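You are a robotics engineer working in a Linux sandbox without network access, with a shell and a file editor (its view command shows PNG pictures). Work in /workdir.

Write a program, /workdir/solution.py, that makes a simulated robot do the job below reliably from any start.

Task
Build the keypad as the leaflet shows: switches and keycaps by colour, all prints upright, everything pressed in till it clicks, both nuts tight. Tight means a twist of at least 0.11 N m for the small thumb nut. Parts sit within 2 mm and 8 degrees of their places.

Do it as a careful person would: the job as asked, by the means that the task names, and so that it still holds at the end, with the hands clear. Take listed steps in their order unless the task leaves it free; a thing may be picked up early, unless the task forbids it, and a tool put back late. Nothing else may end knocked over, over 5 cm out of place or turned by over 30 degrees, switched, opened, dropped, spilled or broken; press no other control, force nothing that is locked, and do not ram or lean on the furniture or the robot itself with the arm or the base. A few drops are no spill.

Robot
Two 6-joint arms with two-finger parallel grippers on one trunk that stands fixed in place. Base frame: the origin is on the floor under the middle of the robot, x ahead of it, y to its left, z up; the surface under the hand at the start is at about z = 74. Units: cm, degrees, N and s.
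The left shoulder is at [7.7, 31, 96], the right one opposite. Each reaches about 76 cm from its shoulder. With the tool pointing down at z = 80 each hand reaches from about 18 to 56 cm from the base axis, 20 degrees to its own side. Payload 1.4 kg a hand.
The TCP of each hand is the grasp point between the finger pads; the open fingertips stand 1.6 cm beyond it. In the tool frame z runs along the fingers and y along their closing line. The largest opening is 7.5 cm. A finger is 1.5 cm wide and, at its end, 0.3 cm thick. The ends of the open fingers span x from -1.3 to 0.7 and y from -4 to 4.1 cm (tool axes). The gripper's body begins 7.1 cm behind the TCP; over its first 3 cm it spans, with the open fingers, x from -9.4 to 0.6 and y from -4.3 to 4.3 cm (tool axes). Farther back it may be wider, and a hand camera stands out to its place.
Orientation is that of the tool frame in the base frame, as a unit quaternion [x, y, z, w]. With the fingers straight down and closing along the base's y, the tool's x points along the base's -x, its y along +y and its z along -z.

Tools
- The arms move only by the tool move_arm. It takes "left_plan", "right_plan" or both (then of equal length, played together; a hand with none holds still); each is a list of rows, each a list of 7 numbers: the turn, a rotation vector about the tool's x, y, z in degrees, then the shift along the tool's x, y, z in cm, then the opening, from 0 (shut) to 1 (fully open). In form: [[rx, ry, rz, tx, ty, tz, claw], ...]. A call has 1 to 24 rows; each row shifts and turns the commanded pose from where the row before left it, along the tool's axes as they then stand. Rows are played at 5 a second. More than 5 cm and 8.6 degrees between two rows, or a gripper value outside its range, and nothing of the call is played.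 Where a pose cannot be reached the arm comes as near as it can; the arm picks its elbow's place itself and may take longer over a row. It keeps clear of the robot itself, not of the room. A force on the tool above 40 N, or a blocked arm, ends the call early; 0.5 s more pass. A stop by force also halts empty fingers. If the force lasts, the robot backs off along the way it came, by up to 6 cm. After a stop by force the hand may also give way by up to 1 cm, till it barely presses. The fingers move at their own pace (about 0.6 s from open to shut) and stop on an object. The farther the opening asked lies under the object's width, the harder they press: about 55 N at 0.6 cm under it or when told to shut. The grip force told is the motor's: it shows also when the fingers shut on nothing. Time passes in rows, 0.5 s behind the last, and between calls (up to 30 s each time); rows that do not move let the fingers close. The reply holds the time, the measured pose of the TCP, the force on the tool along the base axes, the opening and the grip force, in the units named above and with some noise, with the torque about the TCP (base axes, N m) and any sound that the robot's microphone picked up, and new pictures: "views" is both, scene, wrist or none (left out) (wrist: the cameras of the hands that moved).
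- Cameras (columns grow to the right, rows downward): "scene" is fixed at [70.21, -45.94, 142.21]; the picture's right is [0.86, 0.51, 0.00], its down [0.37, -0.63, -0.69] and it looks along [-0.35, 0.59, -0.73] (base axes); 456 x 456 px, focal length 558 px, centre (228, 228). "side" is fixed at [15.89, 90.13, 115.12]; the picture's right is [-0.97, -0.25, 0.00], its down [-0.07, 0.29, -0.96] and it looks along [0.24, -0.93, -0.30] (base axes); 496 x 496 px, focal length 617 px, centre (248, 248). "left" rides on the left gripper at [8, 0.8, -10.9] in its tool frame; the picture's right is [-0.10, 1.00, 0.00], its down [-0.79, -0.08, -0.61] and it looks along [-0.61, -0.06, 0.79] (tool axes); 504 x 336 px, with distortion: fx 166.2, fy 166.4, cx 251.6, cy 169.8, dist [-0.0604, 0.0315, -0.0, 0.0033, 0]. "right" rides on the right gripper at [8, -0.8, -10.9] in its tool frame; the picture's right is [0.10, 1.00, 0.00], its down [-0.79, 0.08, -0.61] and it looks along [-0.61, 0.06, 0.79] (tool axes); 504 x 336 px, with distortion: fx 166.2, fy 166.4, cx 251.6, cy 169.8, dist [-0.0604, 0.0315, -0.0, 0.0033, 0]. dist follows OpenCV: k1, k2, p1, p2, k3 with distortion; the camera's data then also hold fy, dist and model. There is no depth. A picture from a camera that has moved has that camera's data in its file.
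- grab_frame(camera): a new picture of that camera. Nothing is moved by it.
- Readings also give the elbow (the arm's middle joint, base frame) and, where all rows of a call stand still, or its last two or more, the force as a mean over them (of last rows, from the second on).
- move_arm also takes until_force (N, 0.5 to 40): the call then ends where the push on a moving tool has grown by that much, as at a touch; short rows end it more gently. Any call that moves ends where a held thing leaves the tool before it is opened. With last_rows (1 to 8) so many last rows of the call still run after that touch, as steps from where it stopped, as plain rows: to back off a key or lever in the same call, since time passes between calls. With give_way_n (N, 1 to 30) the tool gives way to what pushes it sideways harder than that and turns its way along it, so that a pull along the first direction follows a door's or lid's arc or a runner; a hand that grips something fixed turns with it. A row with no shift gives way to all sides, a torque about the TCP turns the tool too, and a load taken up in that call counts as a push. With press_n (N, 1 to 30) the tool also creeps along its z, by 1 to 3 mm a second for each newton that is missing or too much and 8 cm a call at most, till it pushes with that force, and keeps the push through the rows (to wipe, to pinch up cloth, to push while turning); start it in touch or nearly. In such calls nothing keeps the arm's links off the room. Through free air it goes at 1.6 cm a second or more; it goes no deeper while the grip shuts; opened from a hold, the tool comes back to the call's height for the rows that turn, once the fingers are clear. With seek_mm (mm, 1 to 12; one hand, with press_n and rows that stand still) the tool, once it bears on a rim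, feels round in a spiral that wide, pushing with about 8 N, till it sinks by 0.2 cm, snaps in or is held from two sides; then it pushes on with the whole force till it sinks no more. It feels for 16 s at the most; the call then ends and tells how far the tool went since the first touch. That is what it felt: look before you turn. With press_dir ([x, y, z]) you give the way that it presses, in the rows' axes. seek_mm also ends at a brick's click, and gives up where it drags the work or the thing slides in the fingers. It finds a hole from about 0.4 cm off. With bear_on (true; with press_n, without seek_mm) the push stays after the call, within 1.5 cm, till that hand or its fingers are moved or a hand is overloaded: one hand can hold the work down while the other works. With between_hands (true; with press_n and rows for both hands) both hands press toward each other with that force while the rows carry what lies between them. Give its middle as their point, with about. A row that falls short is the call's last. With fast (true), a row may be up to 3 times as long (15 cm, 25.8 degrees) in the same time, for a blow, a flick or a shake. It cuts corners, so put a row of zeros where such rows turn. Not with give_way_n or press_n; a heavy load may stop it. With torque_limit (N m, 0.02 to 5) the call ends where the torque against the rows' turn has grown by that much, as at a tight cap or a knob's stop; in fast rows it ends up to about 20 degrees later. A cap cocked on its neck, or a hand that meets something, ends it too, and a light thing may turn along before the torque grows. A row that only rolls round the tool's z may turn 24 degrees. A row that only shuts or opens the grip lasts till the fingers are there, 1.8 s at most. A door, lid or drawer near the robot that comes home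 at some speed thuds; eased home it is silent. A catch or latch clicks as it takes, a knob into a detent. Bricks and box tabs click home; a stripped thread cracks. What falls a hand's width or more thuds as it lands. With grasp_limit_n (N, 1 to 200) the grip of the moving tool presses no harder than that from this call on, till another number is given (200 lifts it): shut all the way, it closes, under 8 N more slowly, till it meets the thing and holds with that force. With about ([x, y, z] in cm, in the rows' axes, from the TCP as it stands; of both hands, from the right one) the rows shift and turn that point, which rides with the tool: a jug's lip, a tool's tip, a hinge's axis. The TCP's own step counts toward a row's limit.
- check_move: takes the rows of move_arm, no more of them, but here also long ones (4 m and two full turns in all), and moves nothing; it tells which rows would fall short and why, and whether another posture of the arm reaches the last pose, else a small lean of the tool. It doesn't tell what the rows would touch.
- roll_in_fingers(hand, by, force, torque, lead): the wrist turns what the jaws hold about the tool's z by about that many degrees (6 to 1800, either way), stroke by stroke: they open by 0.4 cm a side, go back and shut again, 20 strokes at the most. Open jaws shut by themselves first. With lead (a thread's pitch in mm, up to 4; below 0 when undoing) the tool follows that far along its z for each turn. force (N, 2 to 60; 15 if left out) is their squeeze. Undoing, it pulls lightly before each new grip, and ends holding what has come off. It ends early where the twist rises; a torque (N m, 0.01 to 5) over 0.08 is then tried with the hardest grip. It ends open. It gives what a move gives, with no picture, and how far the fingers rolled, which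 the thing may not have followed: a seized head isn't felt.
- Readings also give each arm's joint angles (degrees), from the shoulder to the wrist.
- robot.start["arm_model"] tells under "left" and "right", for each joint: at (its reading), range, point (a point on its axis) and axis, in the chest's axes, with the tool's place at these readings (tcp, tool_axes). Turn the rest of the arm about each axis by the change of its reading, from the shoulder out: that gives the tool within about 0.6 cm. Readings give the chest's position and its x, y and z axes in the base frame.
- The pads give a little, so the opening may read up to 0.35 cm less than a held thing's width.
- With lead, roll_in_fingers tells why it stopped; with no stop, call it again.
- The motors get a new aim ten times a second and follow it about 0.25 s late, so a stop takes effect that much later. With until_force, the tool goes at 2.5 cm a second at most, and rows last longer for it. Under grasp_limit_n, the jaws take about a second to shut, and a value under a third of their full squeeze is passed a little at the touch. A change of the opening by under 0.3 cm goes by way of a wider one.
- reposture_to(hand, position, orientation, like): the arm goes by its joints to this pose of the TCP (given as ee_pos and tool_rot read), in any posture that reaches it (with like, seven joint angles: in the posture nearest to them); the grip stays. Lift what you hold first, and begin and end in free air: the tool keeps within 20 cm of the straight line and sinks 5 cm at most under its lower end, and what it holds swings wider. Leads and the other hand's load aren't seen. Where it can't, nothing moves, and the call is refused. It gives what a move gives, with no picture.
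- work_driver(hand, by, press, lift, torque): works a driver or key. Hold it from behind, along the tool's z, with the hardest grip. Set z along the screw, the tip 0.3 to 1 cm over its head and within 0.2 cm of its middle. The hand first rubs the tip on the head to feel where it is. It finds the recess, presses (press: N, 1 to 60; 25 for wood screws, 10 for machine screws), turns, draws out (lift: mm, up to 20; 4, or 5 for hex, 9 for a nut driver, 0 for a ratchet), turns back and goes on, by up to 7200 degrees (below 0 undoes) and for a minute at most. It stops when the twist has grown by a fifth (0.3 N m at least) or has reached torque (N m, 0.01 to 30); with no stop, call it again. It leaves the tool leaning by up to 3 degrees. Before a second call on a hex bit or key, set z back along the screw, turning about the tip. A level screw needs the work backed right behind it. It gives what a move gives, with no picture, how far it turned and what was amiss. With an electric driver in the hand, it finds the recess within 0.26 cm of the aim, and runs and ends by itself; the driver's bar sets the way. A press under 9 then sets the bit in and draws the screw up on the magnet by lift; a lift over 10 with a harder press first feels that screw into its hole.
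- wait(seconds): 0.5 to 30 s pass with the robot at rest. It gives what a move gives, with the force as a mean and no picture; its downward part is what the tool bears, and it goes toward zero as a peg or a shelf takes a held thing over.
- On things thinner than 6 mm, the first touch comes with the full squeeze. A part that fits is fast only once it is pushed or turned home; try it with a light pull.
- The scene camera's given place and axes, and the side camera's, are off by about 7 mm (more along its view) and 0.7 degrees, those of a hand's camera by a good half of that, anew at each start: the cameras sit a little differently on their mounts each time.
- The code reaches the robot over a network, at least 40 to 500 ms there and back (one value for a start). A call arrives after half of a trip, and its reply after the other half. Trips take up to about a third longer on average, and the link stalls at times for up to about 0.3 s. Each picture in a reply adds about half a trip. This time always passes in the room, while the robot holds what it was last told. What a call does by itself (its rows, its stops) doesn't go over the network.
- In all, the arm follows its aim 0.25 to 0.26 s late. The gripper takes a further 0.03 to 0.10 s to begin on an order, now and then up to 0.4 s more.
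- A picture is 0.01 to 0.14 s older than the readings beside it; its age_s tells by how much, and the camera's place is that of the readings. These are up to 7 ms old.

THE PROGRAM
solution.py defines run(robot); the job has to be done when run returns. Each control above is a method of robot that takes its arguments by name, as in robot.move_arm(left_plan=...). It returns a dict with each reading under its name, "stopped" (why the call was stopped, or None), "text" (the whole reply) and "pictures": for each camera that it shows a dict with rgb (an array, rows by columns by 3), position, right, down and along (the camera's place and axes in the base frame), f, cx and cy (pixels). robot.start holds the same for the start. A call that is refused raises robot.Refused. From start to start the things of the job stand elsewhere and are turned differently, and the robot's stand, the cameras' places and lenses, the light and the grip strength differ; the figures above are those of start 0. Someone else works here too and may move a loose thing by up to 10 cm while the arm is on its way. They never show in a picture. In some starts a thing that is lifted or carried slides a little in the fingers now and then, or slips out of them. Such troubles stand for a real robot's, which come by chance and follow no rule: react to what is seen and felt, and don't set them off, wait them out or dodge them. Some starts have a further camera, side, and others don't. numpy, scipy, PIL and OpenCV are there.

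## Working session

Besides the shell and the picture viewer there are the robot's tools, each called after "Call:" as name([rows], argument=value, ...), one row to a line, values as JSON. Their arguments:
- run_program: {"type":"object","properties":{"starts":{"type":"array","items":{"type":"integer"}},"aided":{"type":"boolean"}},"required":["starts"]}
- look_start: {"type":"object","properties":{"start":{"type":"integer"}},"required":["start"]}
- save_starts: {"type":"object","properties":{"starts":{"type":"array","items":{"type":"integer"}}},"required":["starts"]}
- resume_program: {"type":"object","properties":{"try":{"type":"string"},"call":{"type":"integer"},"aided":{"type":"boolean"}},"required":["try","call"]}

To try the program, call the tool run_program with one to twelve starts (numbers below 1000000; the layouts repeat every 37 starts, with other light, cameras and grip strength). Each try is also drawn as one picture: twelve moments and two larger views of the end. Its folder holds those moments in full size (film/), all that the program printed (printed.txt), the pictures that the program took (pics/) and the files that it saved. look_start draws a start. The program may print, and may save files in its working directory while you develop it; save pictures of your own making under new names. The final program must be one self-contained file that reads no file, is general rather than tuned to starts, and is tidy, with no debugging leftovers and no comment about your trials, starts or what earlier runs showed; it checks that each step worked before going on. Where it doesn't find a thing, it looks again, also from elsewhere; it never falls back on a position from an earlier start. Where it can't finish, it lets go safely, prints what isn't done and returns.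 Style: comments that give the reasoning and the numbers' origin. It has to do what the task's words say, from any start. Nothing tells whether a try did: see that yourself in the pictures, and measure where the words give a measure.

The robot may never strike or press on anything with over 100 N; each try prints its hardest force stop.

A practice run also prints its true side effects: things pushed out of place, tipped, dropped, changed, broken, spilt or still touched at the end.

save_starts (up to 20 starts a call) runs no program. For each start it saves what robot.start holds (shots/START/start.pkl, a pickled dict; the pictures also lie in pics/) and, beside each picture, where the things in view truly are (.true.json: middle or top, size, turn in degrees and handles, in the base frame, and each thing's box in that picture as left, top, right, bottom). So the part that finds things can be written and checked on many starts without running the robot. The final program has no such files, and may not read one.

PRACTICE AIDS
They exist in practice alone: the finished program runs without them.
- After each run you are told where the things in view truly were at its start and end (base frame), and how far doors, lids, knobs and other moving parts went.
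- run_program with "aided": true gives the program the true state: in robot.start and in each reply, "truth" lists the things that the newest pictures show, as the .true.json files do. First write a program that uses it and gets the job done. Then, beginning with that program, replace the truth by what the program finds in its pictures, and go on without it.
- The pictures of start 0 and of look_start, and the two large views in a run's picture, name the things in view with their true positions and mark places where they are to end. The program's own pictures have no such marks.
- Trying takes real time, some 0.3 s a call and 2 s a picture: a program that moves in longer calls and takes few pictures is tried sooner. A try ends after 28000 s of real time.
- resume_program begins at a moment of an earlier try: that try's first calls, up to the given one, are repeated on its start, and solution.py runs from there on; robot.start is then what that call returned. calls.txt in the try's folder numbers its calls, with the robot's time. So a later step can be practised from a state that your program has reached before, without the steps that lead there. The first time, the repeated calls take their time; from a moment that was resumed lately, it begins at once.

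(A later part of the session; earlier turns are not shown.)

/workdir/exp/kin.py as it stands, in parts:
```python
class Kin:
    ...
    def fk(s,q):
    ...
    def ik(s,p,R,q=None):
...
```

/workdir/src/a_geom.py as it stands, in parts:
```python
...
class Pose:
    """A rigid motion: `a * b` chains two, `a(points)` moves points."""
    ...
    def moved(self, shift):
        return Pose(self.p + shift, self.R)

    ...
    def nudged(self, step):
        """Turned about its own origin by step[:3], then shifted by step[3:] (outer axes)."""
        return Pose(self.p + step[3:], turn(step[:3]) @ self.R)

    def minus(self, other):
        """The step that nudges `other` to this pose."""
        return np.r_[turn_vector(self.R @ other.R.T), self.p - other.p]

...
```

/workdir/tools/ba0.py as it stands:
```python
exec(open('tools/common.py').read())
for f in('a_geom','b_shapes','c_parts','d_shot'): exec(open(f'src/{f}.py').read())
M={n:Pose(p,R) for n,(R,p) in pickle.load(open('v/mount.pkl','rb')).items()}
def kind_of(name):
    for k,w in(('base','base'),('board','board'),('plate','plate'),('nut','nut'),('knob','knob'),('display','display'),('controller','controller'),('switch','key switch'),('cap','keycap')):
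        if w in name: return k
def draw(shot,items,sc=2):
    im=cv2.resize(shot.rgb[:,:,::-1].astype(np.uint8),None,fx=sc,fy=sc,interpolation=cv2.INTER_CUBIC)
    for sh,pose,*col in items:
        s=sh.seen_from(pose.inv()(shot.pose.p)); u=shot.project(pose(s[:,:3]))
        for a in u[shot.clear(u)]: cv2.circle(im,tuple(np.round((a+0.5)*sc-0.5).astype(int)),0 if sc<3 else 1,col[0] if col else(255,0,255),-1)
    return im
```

View /workdir/v/a.png

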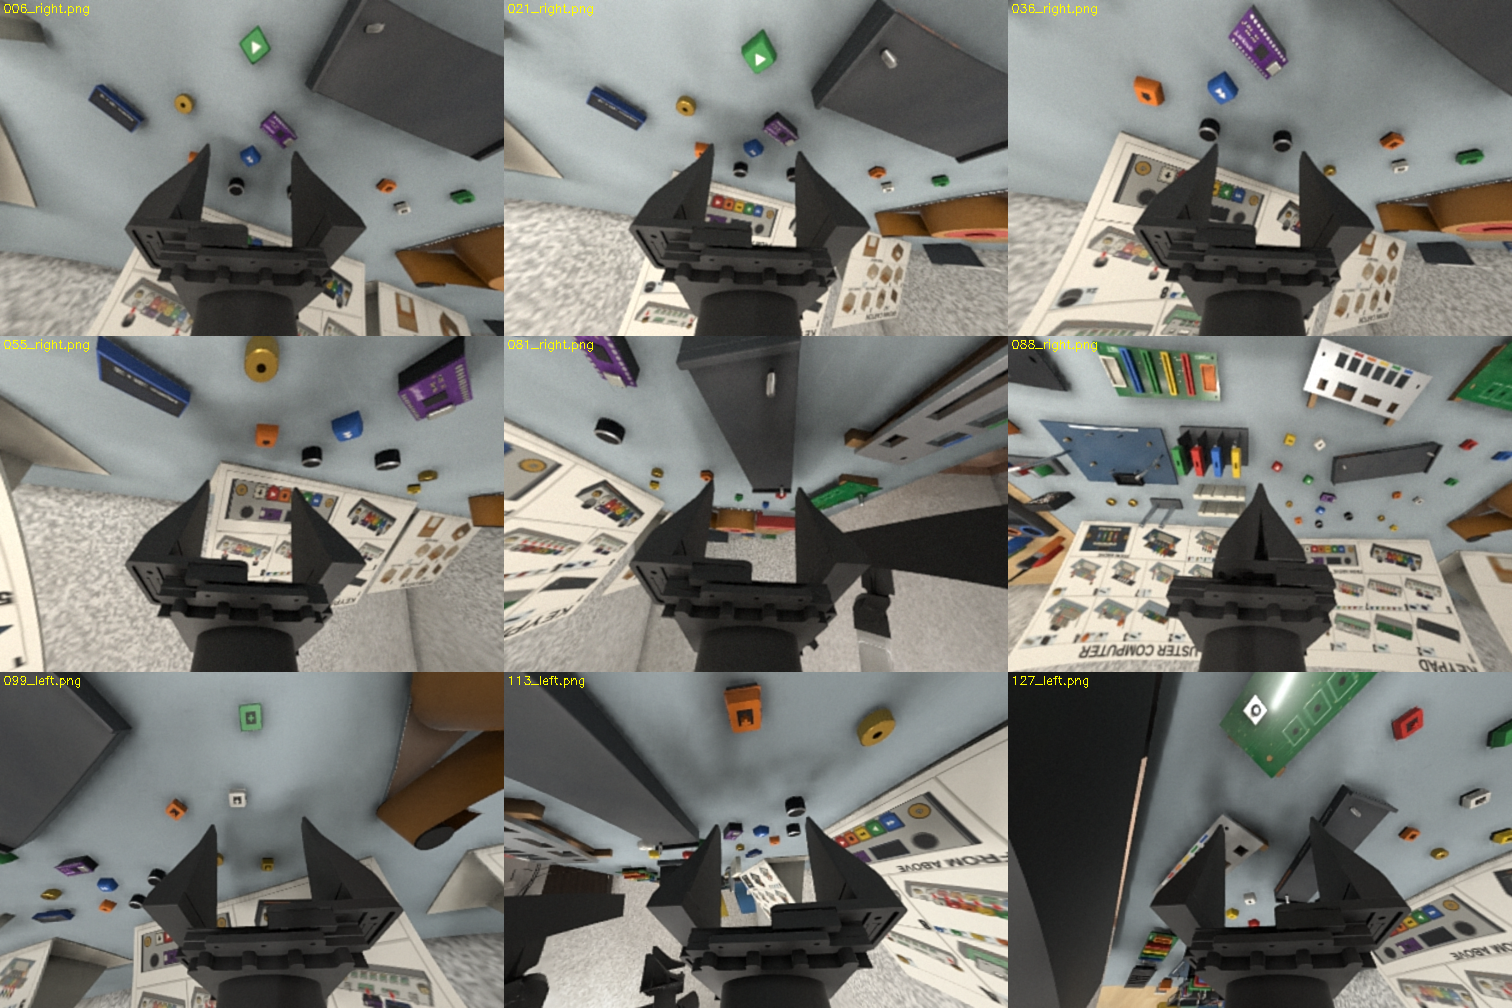

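```bash
cd /workdir; cat tools/ba1.py tools/fing.py exp/e2.py; python - <<'E'
import pickle,numpy as np
np.set_printoptions(precision=3,suppress=True,linewidth=160)
s=pickle.load(open('shots/0/start.pkl','rb'))
print(s['arm_model']['left'])
P=pickle.load(open('v/poses2.pkl','rb')); 
import collections; print(collections.Counter((p[0],p[2]) for p in P))
E
```

```text
exec(open('tools/ba0.py').read())
SH={k:make(k,v) for k,v in DIMS.items()}
out=[];ims=[]
for run,k,n,pic,R,p,T in rough():
    if run=='006_start29': continue
    s=Shot(pic,M[n],7.5); s.pose=Pose(p,R)
    poses=[(kind_of(t['name']),standing(*t['centre'][:2],t['yaw'],t['foot_top_z'][0])) for t in T]
    world=sum((SH[a].at(b) for a,b in poses[1:]),SH[poses[0][0]].at(poses[0][1]))
    f=Fit(s,world.at(Pose(-p)),Pose(p),[0.03]*3+[0.7]*3,6)
    s.pose=(f.pose*Pose(-p)).inv()*s.pose
    out.append((run,k,n,s.pose.p,s.pose.R,f.share))
    if len(out)%20==3: ims.append(draw(s,[(world,Pose())])[:400]); 
print(np.array([o[-1] for o in out]).round(2))
pickle.dump(out,open('v/poses2.pkl','wb'))
mont(ims[:4],'v/a.png',2,0.9)
exec(open('tools/common.py').read())
np.set_printoptions(precision=3, suppress=True, linewidth=160)
M=pickle.load(open('v/mount.pkl','rb'))
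V=[]
for s in range(37):
    d=pickle.load(open(f'shots/{s}/start.pkl','rb'))
    for n in('left','right'): V.append((s,n,d['pictures'][n],d[n+'_grip_width']))
L=pickle.load(open('runs/007_start0/log.pkl','rb'))
V+=[(0,e['arm'],e['rep']['pictures'][e['arm']],e['rep'][e['arm']+'_grip_width']) for e in L if e['tag']=='fing' and e['rep'][e['arm']+'_grip_width']>1]*3
keys=sorted({v[:2] for v in V})
G0=np.array([(0.6,2.2,-4.3),(0.7,1.2,-2),(0.7,0.75,-0.8),(0.7,0.45,0.4),(0.7,0.25,1.6),(0.7,0,1.6),(-0.8,0,1.6),(-2.2,0.0,0),(-4.0,0.1,-2.2)])
NS=[10,5,5,5,1,3,5,6]
def pts(G,w):
    P=[];D=[]
    for sg in(-1,1):
        H=(G+[0,w/2,0])*[1,sg,1]
        for i,k in enumerate(NS):
            s=((np.arange(k)+0.5)/k)[:,None]; P.append(H[i]+s*(H[i+1]-H[i])); D.append(np.tile((H[i+1]-H[i])*sg,(k,1)))
    D=np.concatenate(D); return np.concatenate(P),D/np.linalg.norm(D,axis=1)[:,None]
def cam(n,x): return rod(x[:3])@M[n][0],M[n][1]+x[3:]
G=G0.copy(); X={k:np.zeros(6) for k in keys}
for r in(10,7,5,4,3,2,2,1.5,1.5,1.5):
    rows=[];rhs=[];NG=G.size; N=NG+6*len(keys); Hs=np.zeros((N,N)); gs=np.zeros(N); allres=[]
    for s,n,pic,w in V:
        x=X[s,n]; P,D=pts(G,w); u=proj(P,pic,*cam(n,x)); tg=proj(P+0.01*D,pic,*cam(n,x))-u; tg/=np.linalg.norm(tg,axis=1)[:,None]; nn=np.c_[tg[:,1],-tg[:,0]]
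        nn*=-np.sign(nn[0,0])
        ss=np.arange(-r-1,r+1.01,0.5); pr=samp(pic['rgb'].astype(np.float32),u[:,None]+ss[None,:,None]*nn[:,None]).mean(2)
        g=pr[:,2:]-pr[:,:-2]; ss=ss[1:-1]; k=(g[:,1:-1]*np.exp(-0.5*(ss[1:-1]/r)**2)).argmax(1)+1; i=np.arange(len(k))
        a,b,c=g[i,k-1],g[i,k],g[i,k+1]; ok=(b>15)&(b>=a)&(b>=c); d=ss[k]+0.25*(a-c)/np.minimum(a-2*b+c,-1e-6)
        J=np.zeros((len(P),NG+6))
        for j in range(NG): J[:,j]=((proj(pts(G+1e-3*np.eye(NG)[j].reshape(G.shape),w)[0],pic,*cam(n,x))-u)*nn).sum(1)/1e-3
        for j in range(6): J[:,NG+j]=((proj(P,pic,*cam(n,x+1e-4*np.eye(6)[j]))-u)*nn).sum(1)/1e-4
        wt=ok/(1+(d/(0.3*r))**2)/0.3**2; o=NG+6*keys.index((s,n)); ix=np.r_[:NG,o:o+6]
        Hs[np.ix_(ix,ix)]+=(J.T*wt)@J; gs[ix]+=(J.T*wt)@d; allres.append(np.where(ok,d,np.nan))
    sg=np.tile([0.1,0.3,0.1],len(G)); sg[[12,14,15,17,20]]=0.002
    if r>4: sg*=0.01
    pr=np.r_[sg,np.tile([0.005]*3+[0.25]*3,len(keys))]; cur=np.r_[(G-G0).ravel(),np.concatenate([X[k] for k in keys])]
    dx=np.linalg.solve(Hs+np.diag(pr**-2),gs-cur/pr**2); G=G+dx[:NG].reshape(G.shape)
    for i,k in enumerate(keys): X[k]=X[k]+dx[NG+6*i:NG+6*i+6]
    allres=np.array(allres); print(r,np.nanmedian(abs(allres)),np.isfinite(allres).mean())
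print(G); print(np.nanmedian(allres,0).round(1))
for n in('left','right'):
    x=np.array([X[k] for k in keys if k[1]==n]); x[:,:3]=np.degrees(x[:,:3]); print(n,x.mean(0),x.std(0),x[0])
def run(robot):
    t0=time.time(); print('wall',t0)
    st=robot.start
    A={n:Arm(robot,n) for n in('left','right')}
    K={n:Kin(st['arm_model'][n],np.array(st['chest position'])) for n in A}
    LOG.append(dict(tag='start',rep=st))
    T={t['name']:t for t in st['truth']}
    b=np.array(T['keypad base']['centre'])
    rng=np.random.default_rng(int(b[0]*10))
    A['left'].go([24,46,98],DOWN); A['right'].go([24,-46,98],DOWN)
    for n,sg in(('right',-1),('left',1)):
        a=A[n]; a.go([32,sg*15,92],DOWN); k=0
        while k<22:
            p=np.array([rng.uniform(22,55),b[1]+sg*rng.uniform(-10,20),rng.uniform(80.5,84) if k%3 else rng.uniform(84,92)])
            az=np.degrees(np.arctan2(p[1]-sg*30,p[0]-6))
            R=Rz(az)@Ry(-(rng.uniform(0,25) if k%4==3 else 0))@Rz(rng.uniform(-100,100))@DOWN
            q,r=K[n].ik(p,R,a.q[K[n].k])
            if r>0.02 or q[2]<35 or abs(q[5])>110 or abs(p[1]-b[1])>17 or p[0]>b[0]+14: continue
            a.go(p,R,views='wrist',tag='cal'); k+=1
        a.go([33,sg*8,86],DOWN)
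        if n=='right':
            p=a.cp.copy()
            for d in ([0.1,0,0],[0,0.1,0],[0,0,-0.1],[-0.1,0,0]):
                for i in range(6):
                    p=p+d; a.go(p,tag='step')
        a.go([30,sg*20,94],DOWN); a.go([24,sg*46,98],DOWN)
    print('wall',time.time(),time.time()-t0)
    dump()
{'at': [-29.38, 5.18, 0.0, 92.06, 82.54, 90.54, -29.22], 'range': [[-148.0, 173.0], [-88.0, 118.0], [0.0, 0.0], [2.0, 175.0], [-88.0, 88.0], [2.0, 178.0], [-118.0, 118.0]], 'point': [[6.0, 30.0, -4.09], [7.74, 30.98, 0.0], [7.74, 30.98, 0.0], [9.82, 32.15, 26.29], [31.66, 44.44, 29.16], [35.12, 46.4, 21.77], [31.68, 44.5, 18.23]], 'axis': [[0.0, 0.0, -1.0], [-0.4906, 0.8714, 0.0], [0.0, 0.0, 0.0], [-0.4906, 0.8714, 0.0], [-0.4906, 0.8714, 0.0], [0.8714, 0.4906, 0.0039], [0.0012, -0.0101, 0.9999]], 'slides': [False, False, False, False, False, False, False], 'tcp': [27.26, 44.61, 5.14], 'tool_axes': [[-1.0, -0.0029, 0.0012], [-0.0029, 0.9999, 0.0101], [-0.0012, 0.0101, -0.9999]]}
Counter({('006_start15', 'right'): 18, ('006_start0', 'left'): 14, ('006_start0', 'right'): 12, ('006_start15', 'left'): 12, ('006_start8', 'right'): 12, ('006_start8', 'left'): 12})
```

```bash
cd /workdir; cat > tools/err.py <<'E'
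exec(open('tools/ba0.py').read())
P=pickle.load(open('v/poses2.pkl','rb')); Ls={}
groups={}
for run,k,n,p,R,sh in P:
    if run not in Ls: Ls[run]=pickle.load(open(f'runs/{run}/log.pkl','rb'))
    if sh<0.55: continue
    L=Ls[run]; st=L[0]['rep']; K=Kin(st['arm_model'][n],np.array(st['chest position']))
    e=L[k]; q=np.array(e['rep'][n+'_joint angles'])[K.k]
    prev=[x for x in L[1:k] if x['arm']==n][-1]; qp=np.array(prev['rep'][n+'_joint angles'])[K.k]
    rd=Pose(e['rep'][n+'_ee_pos'],Rot.from_quat(e['rep'][n+'_tool_rot']).as_matrix())
    groups.setdefault((run,n),[]).append((K,q,qp,rd,Pose(p,R)))
def model(K,q,qp,rd,x,n,mode):
    p,R,J=K.fk(q); dq=x[:6].copy()
    if 'g' in mode: dq+=x[12:18]*J[2]/30   # lever of the tcp
    if 'b' in mode: dq+=x[18:24]*np.sign(q-qp)
    if 's' in mode: dq+=x[24:30]*(q-[0,35,85,55,90,0])/60
    p2,R2,_=K.fk(q+dq)
    T=Pose(rd.p+p2-p,R2@R.T@rd.R)
    if 'w' in mode: T=T.moved(x[30:33])
    return T*M[n].nudged(x[6:12]*[.01745,.01745,.01745,1,1,1])
for mode in('','g','b','gb','s','gs','gsw','gbsw'):
    allr=[]
    for (run,n),G in groups.items():
        def f(x):
            r=[]
            for K,q,qp,rd,C in G:
                T=C*M[n].inv(); T2=model(K,q,qp,rd,x,n,mode)*M[n].inv()
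                d=T.minus(T2); r.append(np.r_[np.degrees(d[:3])/0.3,d[3:]/0.1])
            return np.r_[np.ravel(r),x/np.r_[[3]*6,[0.3]*3,[0.3]*3,[2]*6,[1]*6,[2]*6,[0.3]*3]]
        s=least_squares(f,np.zeros(33),loss='soft_l1',f_scale=2); r=s.fun[:6*len(G)].reshape(-1,6)*[.3,.3,.3,.1,.1,.1]; allr.append(r)
        if mode in('','g','gb'): print(mode,run,n,len(G),s.x[:6],s.x[9:12],s.x[12:18] if 'g' in mode else '',s.x[18:24] if 'b' in mode else '')
    r=np.vstack(allr); print('MODE',mode,'rms',np.sqrt((r**2).mean(0)).round(3),'mad',(1.48*np.median(abs(r),0)).round(3))
E
time python tools/err.py
```

```text
 006_start0 right 11 [ 0.75 -0.58  1.27 -1.13  2.35  3.62] [-0.04 -0.05 -0.46]  
 006_start0 left 14 [ 1.48  0.28  0.59 -1.61  3.71  0.62] [-0.07 -0.38 -0.36]  
 006_start15 right 18 [ 0.91 -0.66  2.18 -3.06  1.54  0.11] [-0.05 -0.03 -0.7 ]  
 006_start15 left 11 [-0.04 -0.65  1.28 -1.05 -0.07  1.24] [-0.33  0.26 -0.25]  
 006_start8 right 12 [-0.97  1.1  -0.45  1.01  0.05  0.72] [-0.04 -0.03 -0.02]  
 006_start8 left 12 [ 0.02  2.13 -3.65  4.59  3.21  1.93] [-0.19 -0.11 -0.  ]  
MODE  rms [0.24 0.27 0.18 0.11 0.23 0.13] mad [0.21 0.29 0.18 0.08 0.15 0.11]
g 006_start0 right 11 [ 0.75 -0.85  1.61 -0.94  2.35  3.62] [-0.05 -0.05 -0.4 ] [-0.   -0.17  0.55 -0.74  0.54 -0.92] 
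g 006_start0 left 14 [ 1.48 -0.16  0.57 -1.52  3.68  0.62] [-0.07 -0.38 -0.29] [ 0.   -0.24 -0.01 -0.25 -0.56 -0.17] 
g 006_start15 right 18 [ 0.92 -2.59  2.24 -2.38  1.49  0.1 ] [-0.09 -0.03 -0.24] [-0.   -1.01  0.34 -0.45 -0.54 -0.27] 
g 006_start15 left 11 [-0.04 -2.2   0.56 -0.86 -0.07  1.24] [-0.36  0.24 -0.01] [ 0.   -0.83 -0.99  0.12 -0.02  0.1 ] 
g 006_start8 right 12 [-0.96  2.03 -1.72  1.22  0.01  0.74] [-0.01 -0.04  0.03] [-0.    0.64 -1.31 -0.78 -0.5   0.24] 
g 006_start8 left 12 [-0.01  2.92 -3.57  4.32  3.13  1.89] [-0.13 -0.1  -0.2 ] [ 0.    0.54 -0.04 -1.4  -1.47 -0.25] 
MODE g rms [0.23 0.26 0.18 0.1  0.22 0.11] mad [0.18 0.2  0.18 0.09 0.13 0.09]
MODE b rms [0.24 0.27 0.16 0.09 0.18 0.13] mad [0.18 0.27 0.16 0.08 0.13 0.09]
gb 006_start0 right 11 [ 0.73 -0.69  1.13 -0.89  2.34  3.57] [-0.06 -0.02 -0.33] [ 0.    0.06 -0.12 -0.4   0.1  -0.88] [-0.06  0.05 -0.06 -0.08 -0.02 -0.05]
gb 006_start0 left 14 [ 1.46 -0.05  0.84 -1.62  3.68  0.61] [-0.07 -0.38 -0.34] [ 0.   -0.2   0.27 -0.58 -0.7  -0.05] [-0.08 -0.08 -0.05  0.01 -0.01 -0.03]
gb 006_start15 right 18 [ 0.91 -2.63  2.49 -2.39  1.49  0.11] [-0.09 -0.04 -0.25] [-0.   -1.04  0.65 -0.58 -0.34 -0.11] [-0.04 -0.05 -0.06 -0.02 -0.05 -0.08]
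gb 006_start15 left 11 [-0.03 -2.37  0.49 -0.88 -0.08  1.25] [-0.36  0.25 -0.05] [-0.   -1.   -1.07  0.17 -0.25  0.09] [-0.02 -0.08 -0.09 -0.1   0.01 -0.03]
gb 006_start8 right 12 [-1.12  1.8  -1.55  1.29 -0.02  0.68] [-0.02 -0.01  0.06] [-0.    0.49 -1.06 -0.17  0.09  0.43] [-0.18 -0.08 -0.1  -0.15 -0.08 -0.1 ]
gb 006_start8 left 12 [-0.12  3.18 -4.62  4.37  3.29  2.01] [ 0.02 -0.09 -0.16] [ 0.    0.71 -1.28 -1.54 -1.52  0.28] [-0.43 -0.03  0.1  -0.22 -0.18 -0.1 ]
MODE gb rms [0.24 0.27 0.17 0.09 0.17 0.1 ] mad [0.16 0.23 0.16 0.07 0.12 0.08]
MODE s rms [0.24 0.28 0.24 0.09 0.13 0.11] mad [0.21 0.23 0.22 0.09 0.1  0.08]
MODE gs rms [0.24 0.27 0.24 0.08 0.12 0.1 ] mad [0.19 0.19 0.22 0.09 0.09 0.08]
MODE gsw rms [0.22 0.22 0.17 0.09 0.08 0.08] mad [0.16 0.18 0.17 0.06 0.06 0.05]
MODE gbsw rms [0.2  0.21 0.14 0.08 0.07 0.08] mad [0.15 0.17 0.16 0.05 0.06 0.05]
real	1m4.678s
user	1m4.601s
sys	0m0.176s
```

```bash
cd /workdir; python - <<'E'
exec(open('tools/ba0.py').read())
for run in('006_start0','006_start8'):
    L=pickle.load(open(f'runs/{run}/log.pkl','rb')); st=L[0]['rep']; n='right'
    K=Kin(st['arm_model'][n],np.array(st['chest position']))
    qp=None
    for e in L[1:]:
        if e['arm']!=n: continue
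        r=e['rep']; q=np.array(r[n+'_joint angles'])[K.k]
        qc=K.ik(e['cp'],e['cR'],q)[0]; qr=K.ik(np.array(r[n+'_ee_pos']),Rot.from_quat(r[n+'_tool_rot']).as_matrix(),q)[0]
        if qp is not None and (e['tag']=='step' and run[-1]=='0' or e['tag']=='cal' and run[-1]=='8'): print(e['tag'],(qc-qp).round(1),'err',qr-qc,np.array(r[n+'_ee_pos'])-e['cp'],r[n+'_wrist_force'])
        qp=qc
print({k:v for k,v in L[5]['rep'].items() if k not in('truth','pictures','text') and 'left' not in k}); print({k:v for k,v in L[5]['rep']['pictures']['right'].items() if k!='rgb'})
E
```

```text
step [-0.1  0.2 -0.3  0.1  0.  -0.1] err [ 0.09  0.97 -0.87  0.59 -0.21  0.09] [ 0.    0.15 -0.21] [0.2, 0.0, -0.1]
step [-0.1  0.2 -0.3  0.1  0.  -0.1] err [ 0.06  0.79 -0.59  0.49 -0.21  0.17] [-0.06  0.09 -0.21] [0.9, 0.3, 0.4]
step [-0.1  0.2 -0.3  0.1  0.  -0.1] err [ 0.12  0.64 -0.3   0.26 -0.14  0.23] [-0.11  0.08 -0.24] [0.6, 0.5, 0.5]
step [-0.1  0.2 -0.3  0.1  0.  -0.1] err [ 0.17  0.46 -0.03  0.16 -0.14  0.28] [-0.2   0.06 -0.24] [-0.1, 0.6, 0.3]
step [-0.1  0.2 -0.3  0.1 -0.  -0.1] err [ 0.16  0.33  0.18  0.09 -0.14  0.16] [-0.25  0.01 -0.24] [-0.8, 0.6, -0.1]
step [-0.1  0.2 -0.3  0.1 -0.  -0.1] err [ 0.18  0.29  0.06  0.18 -0.23  0.17] [-0.24  0.06 -0.17] [0.0, -0.7, -0.2]
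step [ 0.1  0.1 -0.2  0.1 -0.   0.1] err [ 0.13  0.03  0.13 -0.05 -0.22  0.01] [-0.14  0.08 -0.06] [-0.2, -0.2, -0.1]
step [ 0.1  0.1 -0.2  0.1 -0.   0.1] err [-0.   -0.06  0.3  -0.12 -0.22 -0.12] [-0.13 -0.02 -0.07] [-0.6, -0.4, -0.1]
step [ 0.1  0.1 -0.2  0.1 -0.   0.1] err [ 0.01 -0.15  0.44 -0.17 -0.22 -0.22] [-0.17 -0.05 -0.07] [0.0, -0.9, 1.0]
step [ 0.1  0.1 -0.2  0.1 -0.   0.1] err [-0.1  -0.14  0.26 -0.16 -0.25 -0.33] [-0.05 -0.05 -0.01] [-0.8, -1.0, -0.9]
step [ 0.1  0.1 -0.2  0.1 -0.   0.1] err [-0.22 -0.23  0.4  -0.21 -0.25 -0.45] [-0.04 -0.14 -0.01] [-0.8, -0.7, -0.9]
step [ 0.1  0.1 -0.2  0.1  0.   0.1] err [-0.26 -0.4   0.48 -0.27 -0.28 -0.49] [-0.02 -0.15  0.06] [-1.6, -0.7, -0.3]
step [ 0.   0.1  0.1 -0.2  0.  -0. ] err [-0.24 -0.54  0.46 -0.21 -0.22 -0.47] [-0.01 -0.15  0.15] [-1.4, -0.5, -0.3]
step [-0.   0.1  0.1 -0.2 -0.  -0. ] err [-0.24 -0.44  0.23  0.08 -0.19 -0.47] [-0.01 -0.16  0.19] [-0.9, -1.2, -0.7]
step [-0.   0.1  0.1 -0.2  0.  -0. ] err [-0.28 -0.43  0.19  0.04 -0.28 -0.51] [ 0.02 -0.14  0.2 ] [-0.3, 0.0, -0.6]
step [-0.   0.1  0.1 -0.2 -0.  -0. ] err [-0.27 -0.33 -0.07  0.36 -0.25 -0.5 ] [ 0.02 -0.14  0.25] [0.5, -1.5, -0.7]
step [-0.   0.1  0.1 -0.2  0.  -0. ] err [-0.22 -0.35 -0.08  0.14 -0.22 -0.44] [ 0.09 -0.06  0.25] [-0.3, -1.3, -0.7]
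step [ 0.   0.1  0.1 -0.2  0.  -0. ] err [-0.21 -0.4  -0.07 -0.08 -0.18 -0.44] [ 0.17 -0.01  0.26] [-0.4, -1.8, 0.7]
step [ 0.1 -0.2  0.3 -0.1  0.   0.1] err [-0.3  -0.24 -0.31  0.01 -0.18 -0.53] [ 0.27 -0.02  0.26] [0.1, -0.1, 0.1]
step [ 0.1 -0.2  0.3 -0.1 -0.   0.1] err [-0.23 -0.02 -0.38  0.11 -0.22 -0.45] [0.2  0.01 0.16] [0.1, 1.2, 1.4]
step [ 0.1 -0.2  0.3 -0.1 -0.   0.1] err [-0.32  0.09 -0.14  0.01 -0.25 -0.54] [ 0.13 -0.1   0.01] [-0.5, 0.1, 0.5]
step [ 0.1 -0.2  0.3 -0.1 -0.   0.1] err [-0.33  0.24 -0.26  0.14 -0.22 -0.56] [ 0.13 -0.12 -0.03] [1.4, 0.8, 0.7]
step [ 0.1 -0.2  0.3 -0.1 -0.   0.1] err [-0.36  0.44 -0.55  0.23 -0.22 -0.59] [ 0.22 -0.08 -0.04] [0.9, 0.4, 0.4]
step [ 0.1 -0.2  0.3 -0.1 -0.   0.1] err [-0.35  0.54 -0.42  0.16 -0.2  -0.58] [ 0.17 -0.12 -0.15] [1.1, 0.4, -0.7]
cal [  6.8  39.8 -46.    6.2   0.  -25.8] err [-0.31 -0.37  0.14 -0.3  -0.2   0.19] [ 0.21 -0.07  0.21] [-0.1, -0.9, -0.1]
cal [ 12.8 -20.8  44.2 -23.4  -0.   10.2] err [-0.2   0.57 -0.43  0.42 -0.17 -0.17] [ 0.03 -0.09 -0.16] [0.6, 1.7, 0.2]
cal [ -3.4 -25.1  31.2  -6.1   0.   65.7] err [ 0.36  0.44 -0.23  0.06 -0.24 -0.3 ] [-0.17  0.15 -0.09] [0.8, 1.4, -0.5]
cal [  23.6    7.7  -22.9   -1.3    2.  -149.1] err [-0.2   0.56  0.19  0.13  0.25  0.34] [ 0.06 -0.34 -0.46] [1.0, 0.1, -0.2]
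cal [ -6.3  46.6 -61.3  31.2  -2.  164.7] err [ 0.22 -0.77  0.1   0.21  0.47 -0.36] [-0.04  0.05  0.58] [-1.2, -2.7, -0.2]
cal [   7.1  -26.7   43.9  -17.2    0.  -153.1] err [-0.03  1.19 -0.79  0.64  0.17  0.67] [-0.01 -0.13 -0.44] [1.1, 0.8, -0.4]
cal [-14.8  19.  -44.1  25.1  -0.    9.9] err [ 0.23 -1.26  1.37 -0.79  0.12 -0.27] [-0.11  0.08  0.41] [-1.1, -2.5, -0.4]
cal [ -2.3 -13.9  38.5 -39.7   1.5 -32.8] err [ 0.15  1.01 -0.56  0.46  0.22  0.25] [-0.12 -0.05 -0.58] [1.4, 1.7, 0.7]
cal [10.3  5.6 -9.3 18.9 -1.5 94.2] err [-0.12  0.08 -0.03 -0.21  0.38 -0.09] [ 0.22 -0.03 -0.07] [-0.1, 0.7, -0.1]
cal [-31.5   4.  -30.7  26.7  -0.   25.5] err [ 0.23 -0.82  0.8  -0.22  0.28 -0.19] [-0.18  0.    0.27] [-0.7, -1.1, -0.8]
cal [  38.6  -23.4   63.5  -40.1   -0.  -109.5] err [-1.65  1.33 -2.51  2.33 -0.08  4.62] [ 0.74 -0.47  0.18] [0.5, 0.7, -0.9]
cal [-9.9  1.3 -5.7 -4.9  0.5 47.5] err [-1.35 -0.23 -0.24  1.54  0.53  3.7 ] [ 0.3  -0.95  0.24] [0.3, -1.0, 0.0]
cal [ -6.9   5.5 -20.3  24.2  -0.5 -60.4] err [-1.81 -1.74  1.39  0.17 -0.18  3.89] [ 0.29 -1.55  0.59] [-0.8, 0.1, -0.6]
cal [ 10.9  18.9 -23.2   4.3  -0.   -4.8] err [-2.69 -0.58 -0.57  0.71 -0.12  3.71] [ 1.74 -1.46  0.71] [-0.7, -2.9, -0.1]
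cal [ -8.1 -32.6  55.7 -23.2   0.   89.3] err [-0.83 -0.16 -0.3   1.13  0.04  4.44] [-0.08 -0.25  0.25] [0.3, -0.6, -0.4]
cal [-11.3   3.2  -8.1   1.4   0.4 -57.1] err [-1.1  -2.22  1.82  0.53  0.59  4.75] [-0.55 -1.33  0.59] [-1.2, -1.2, -0.2]
cal [ 19.3 -14.6  24.9  -6.8  -0.4 -30.3] err [-0.36  0.5  -1.55  1.51  0.09  6.39] [ 0.04 -0.26  0.34] [1.0, 1.2, -0.9]
cal [  5.4  59.2 -94.7  35.5  -0.   39.3] err [-3.23  2.63 -7.21  4.04  0.19  2.58] [ 2.56 -0.92  0.85] [-1.3, -3.0, -0.1]
cal [ -9.7 -16.9  15.6   1.3  -0.  -22.3] err [-2.69  1.12 -1.63  1.05  0.3   3.98] [ 1.58 -1.57 -0.15] [0.1, 0.5, 0.3]
cal [ -9.7 -10.7  30.6 -35.9   1.5   2. ] err [-2.44 -0.7   1.08  0.62  0.79  3.38] [ 0.77 -2.35 -0.04] [-0.6, -0.2, 0.5]
cal [ -3.8   3.2  -2.7  15.5  -1.5 133.5] err [-2.2  -1.03  2.03  0.21  0.47  3.33] [ 0.63 -1.63 -0.07] [-0.1, -1.9, 0.0]
cal [  9.9 -25.1  26.1  -1.   -0.  -98.2] err [-1.56 -0.14 -0.49  1.15  0.25  5.15] [ 0.18 -0.72  0.33] [1.0, 0.6, 0.3]
{'stopped': None, 'time_s': 9.8, 'right_ee_pos': [29.64, -4.59, 81.04], 'right_tool_rot': [-0.302, 0.953, -0.001, -0.005], 'right_wrist_force': [0.6, 1.7, 0.2], 'right_torque': [-0.01, 0.06, 0.04], 'right_grip_width': 7.51, 'right_finger_force': 0.1, 'right_joint angles': [45.6, 35.5, 0.0, 97.9, 47.1, 89.8, 10.5], 'right_elbow': [18.1, -17.61, 117.5], "right joints allow a turn about the tool's z of": [110.0, -130.0], 'chest position': [0.0, 0.01, 96.0], 'chest axes': [[1.0, 0.0, 0.0], [0.0, 1.0, 0.0], [0.0, 0.0, 1.0]]}
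{'position': array([23.6 , -9.75, 91.96]), 'right': array([-0.65,  0.76,  0.  ]), 'down': array([0.6 , 0.52, 0.6 ]), 'along': array([ 0.46,  0.4 , -0.8 ]), 'f': 166.2, 'cx': 251.6, 'cy': 169.8, 'fy': 166.4, 'dist': array([-0.06,  0.03, -0.  ,  0.  ,  0.  ]), 'model': 'radial', 'age_s': 0.086}
```

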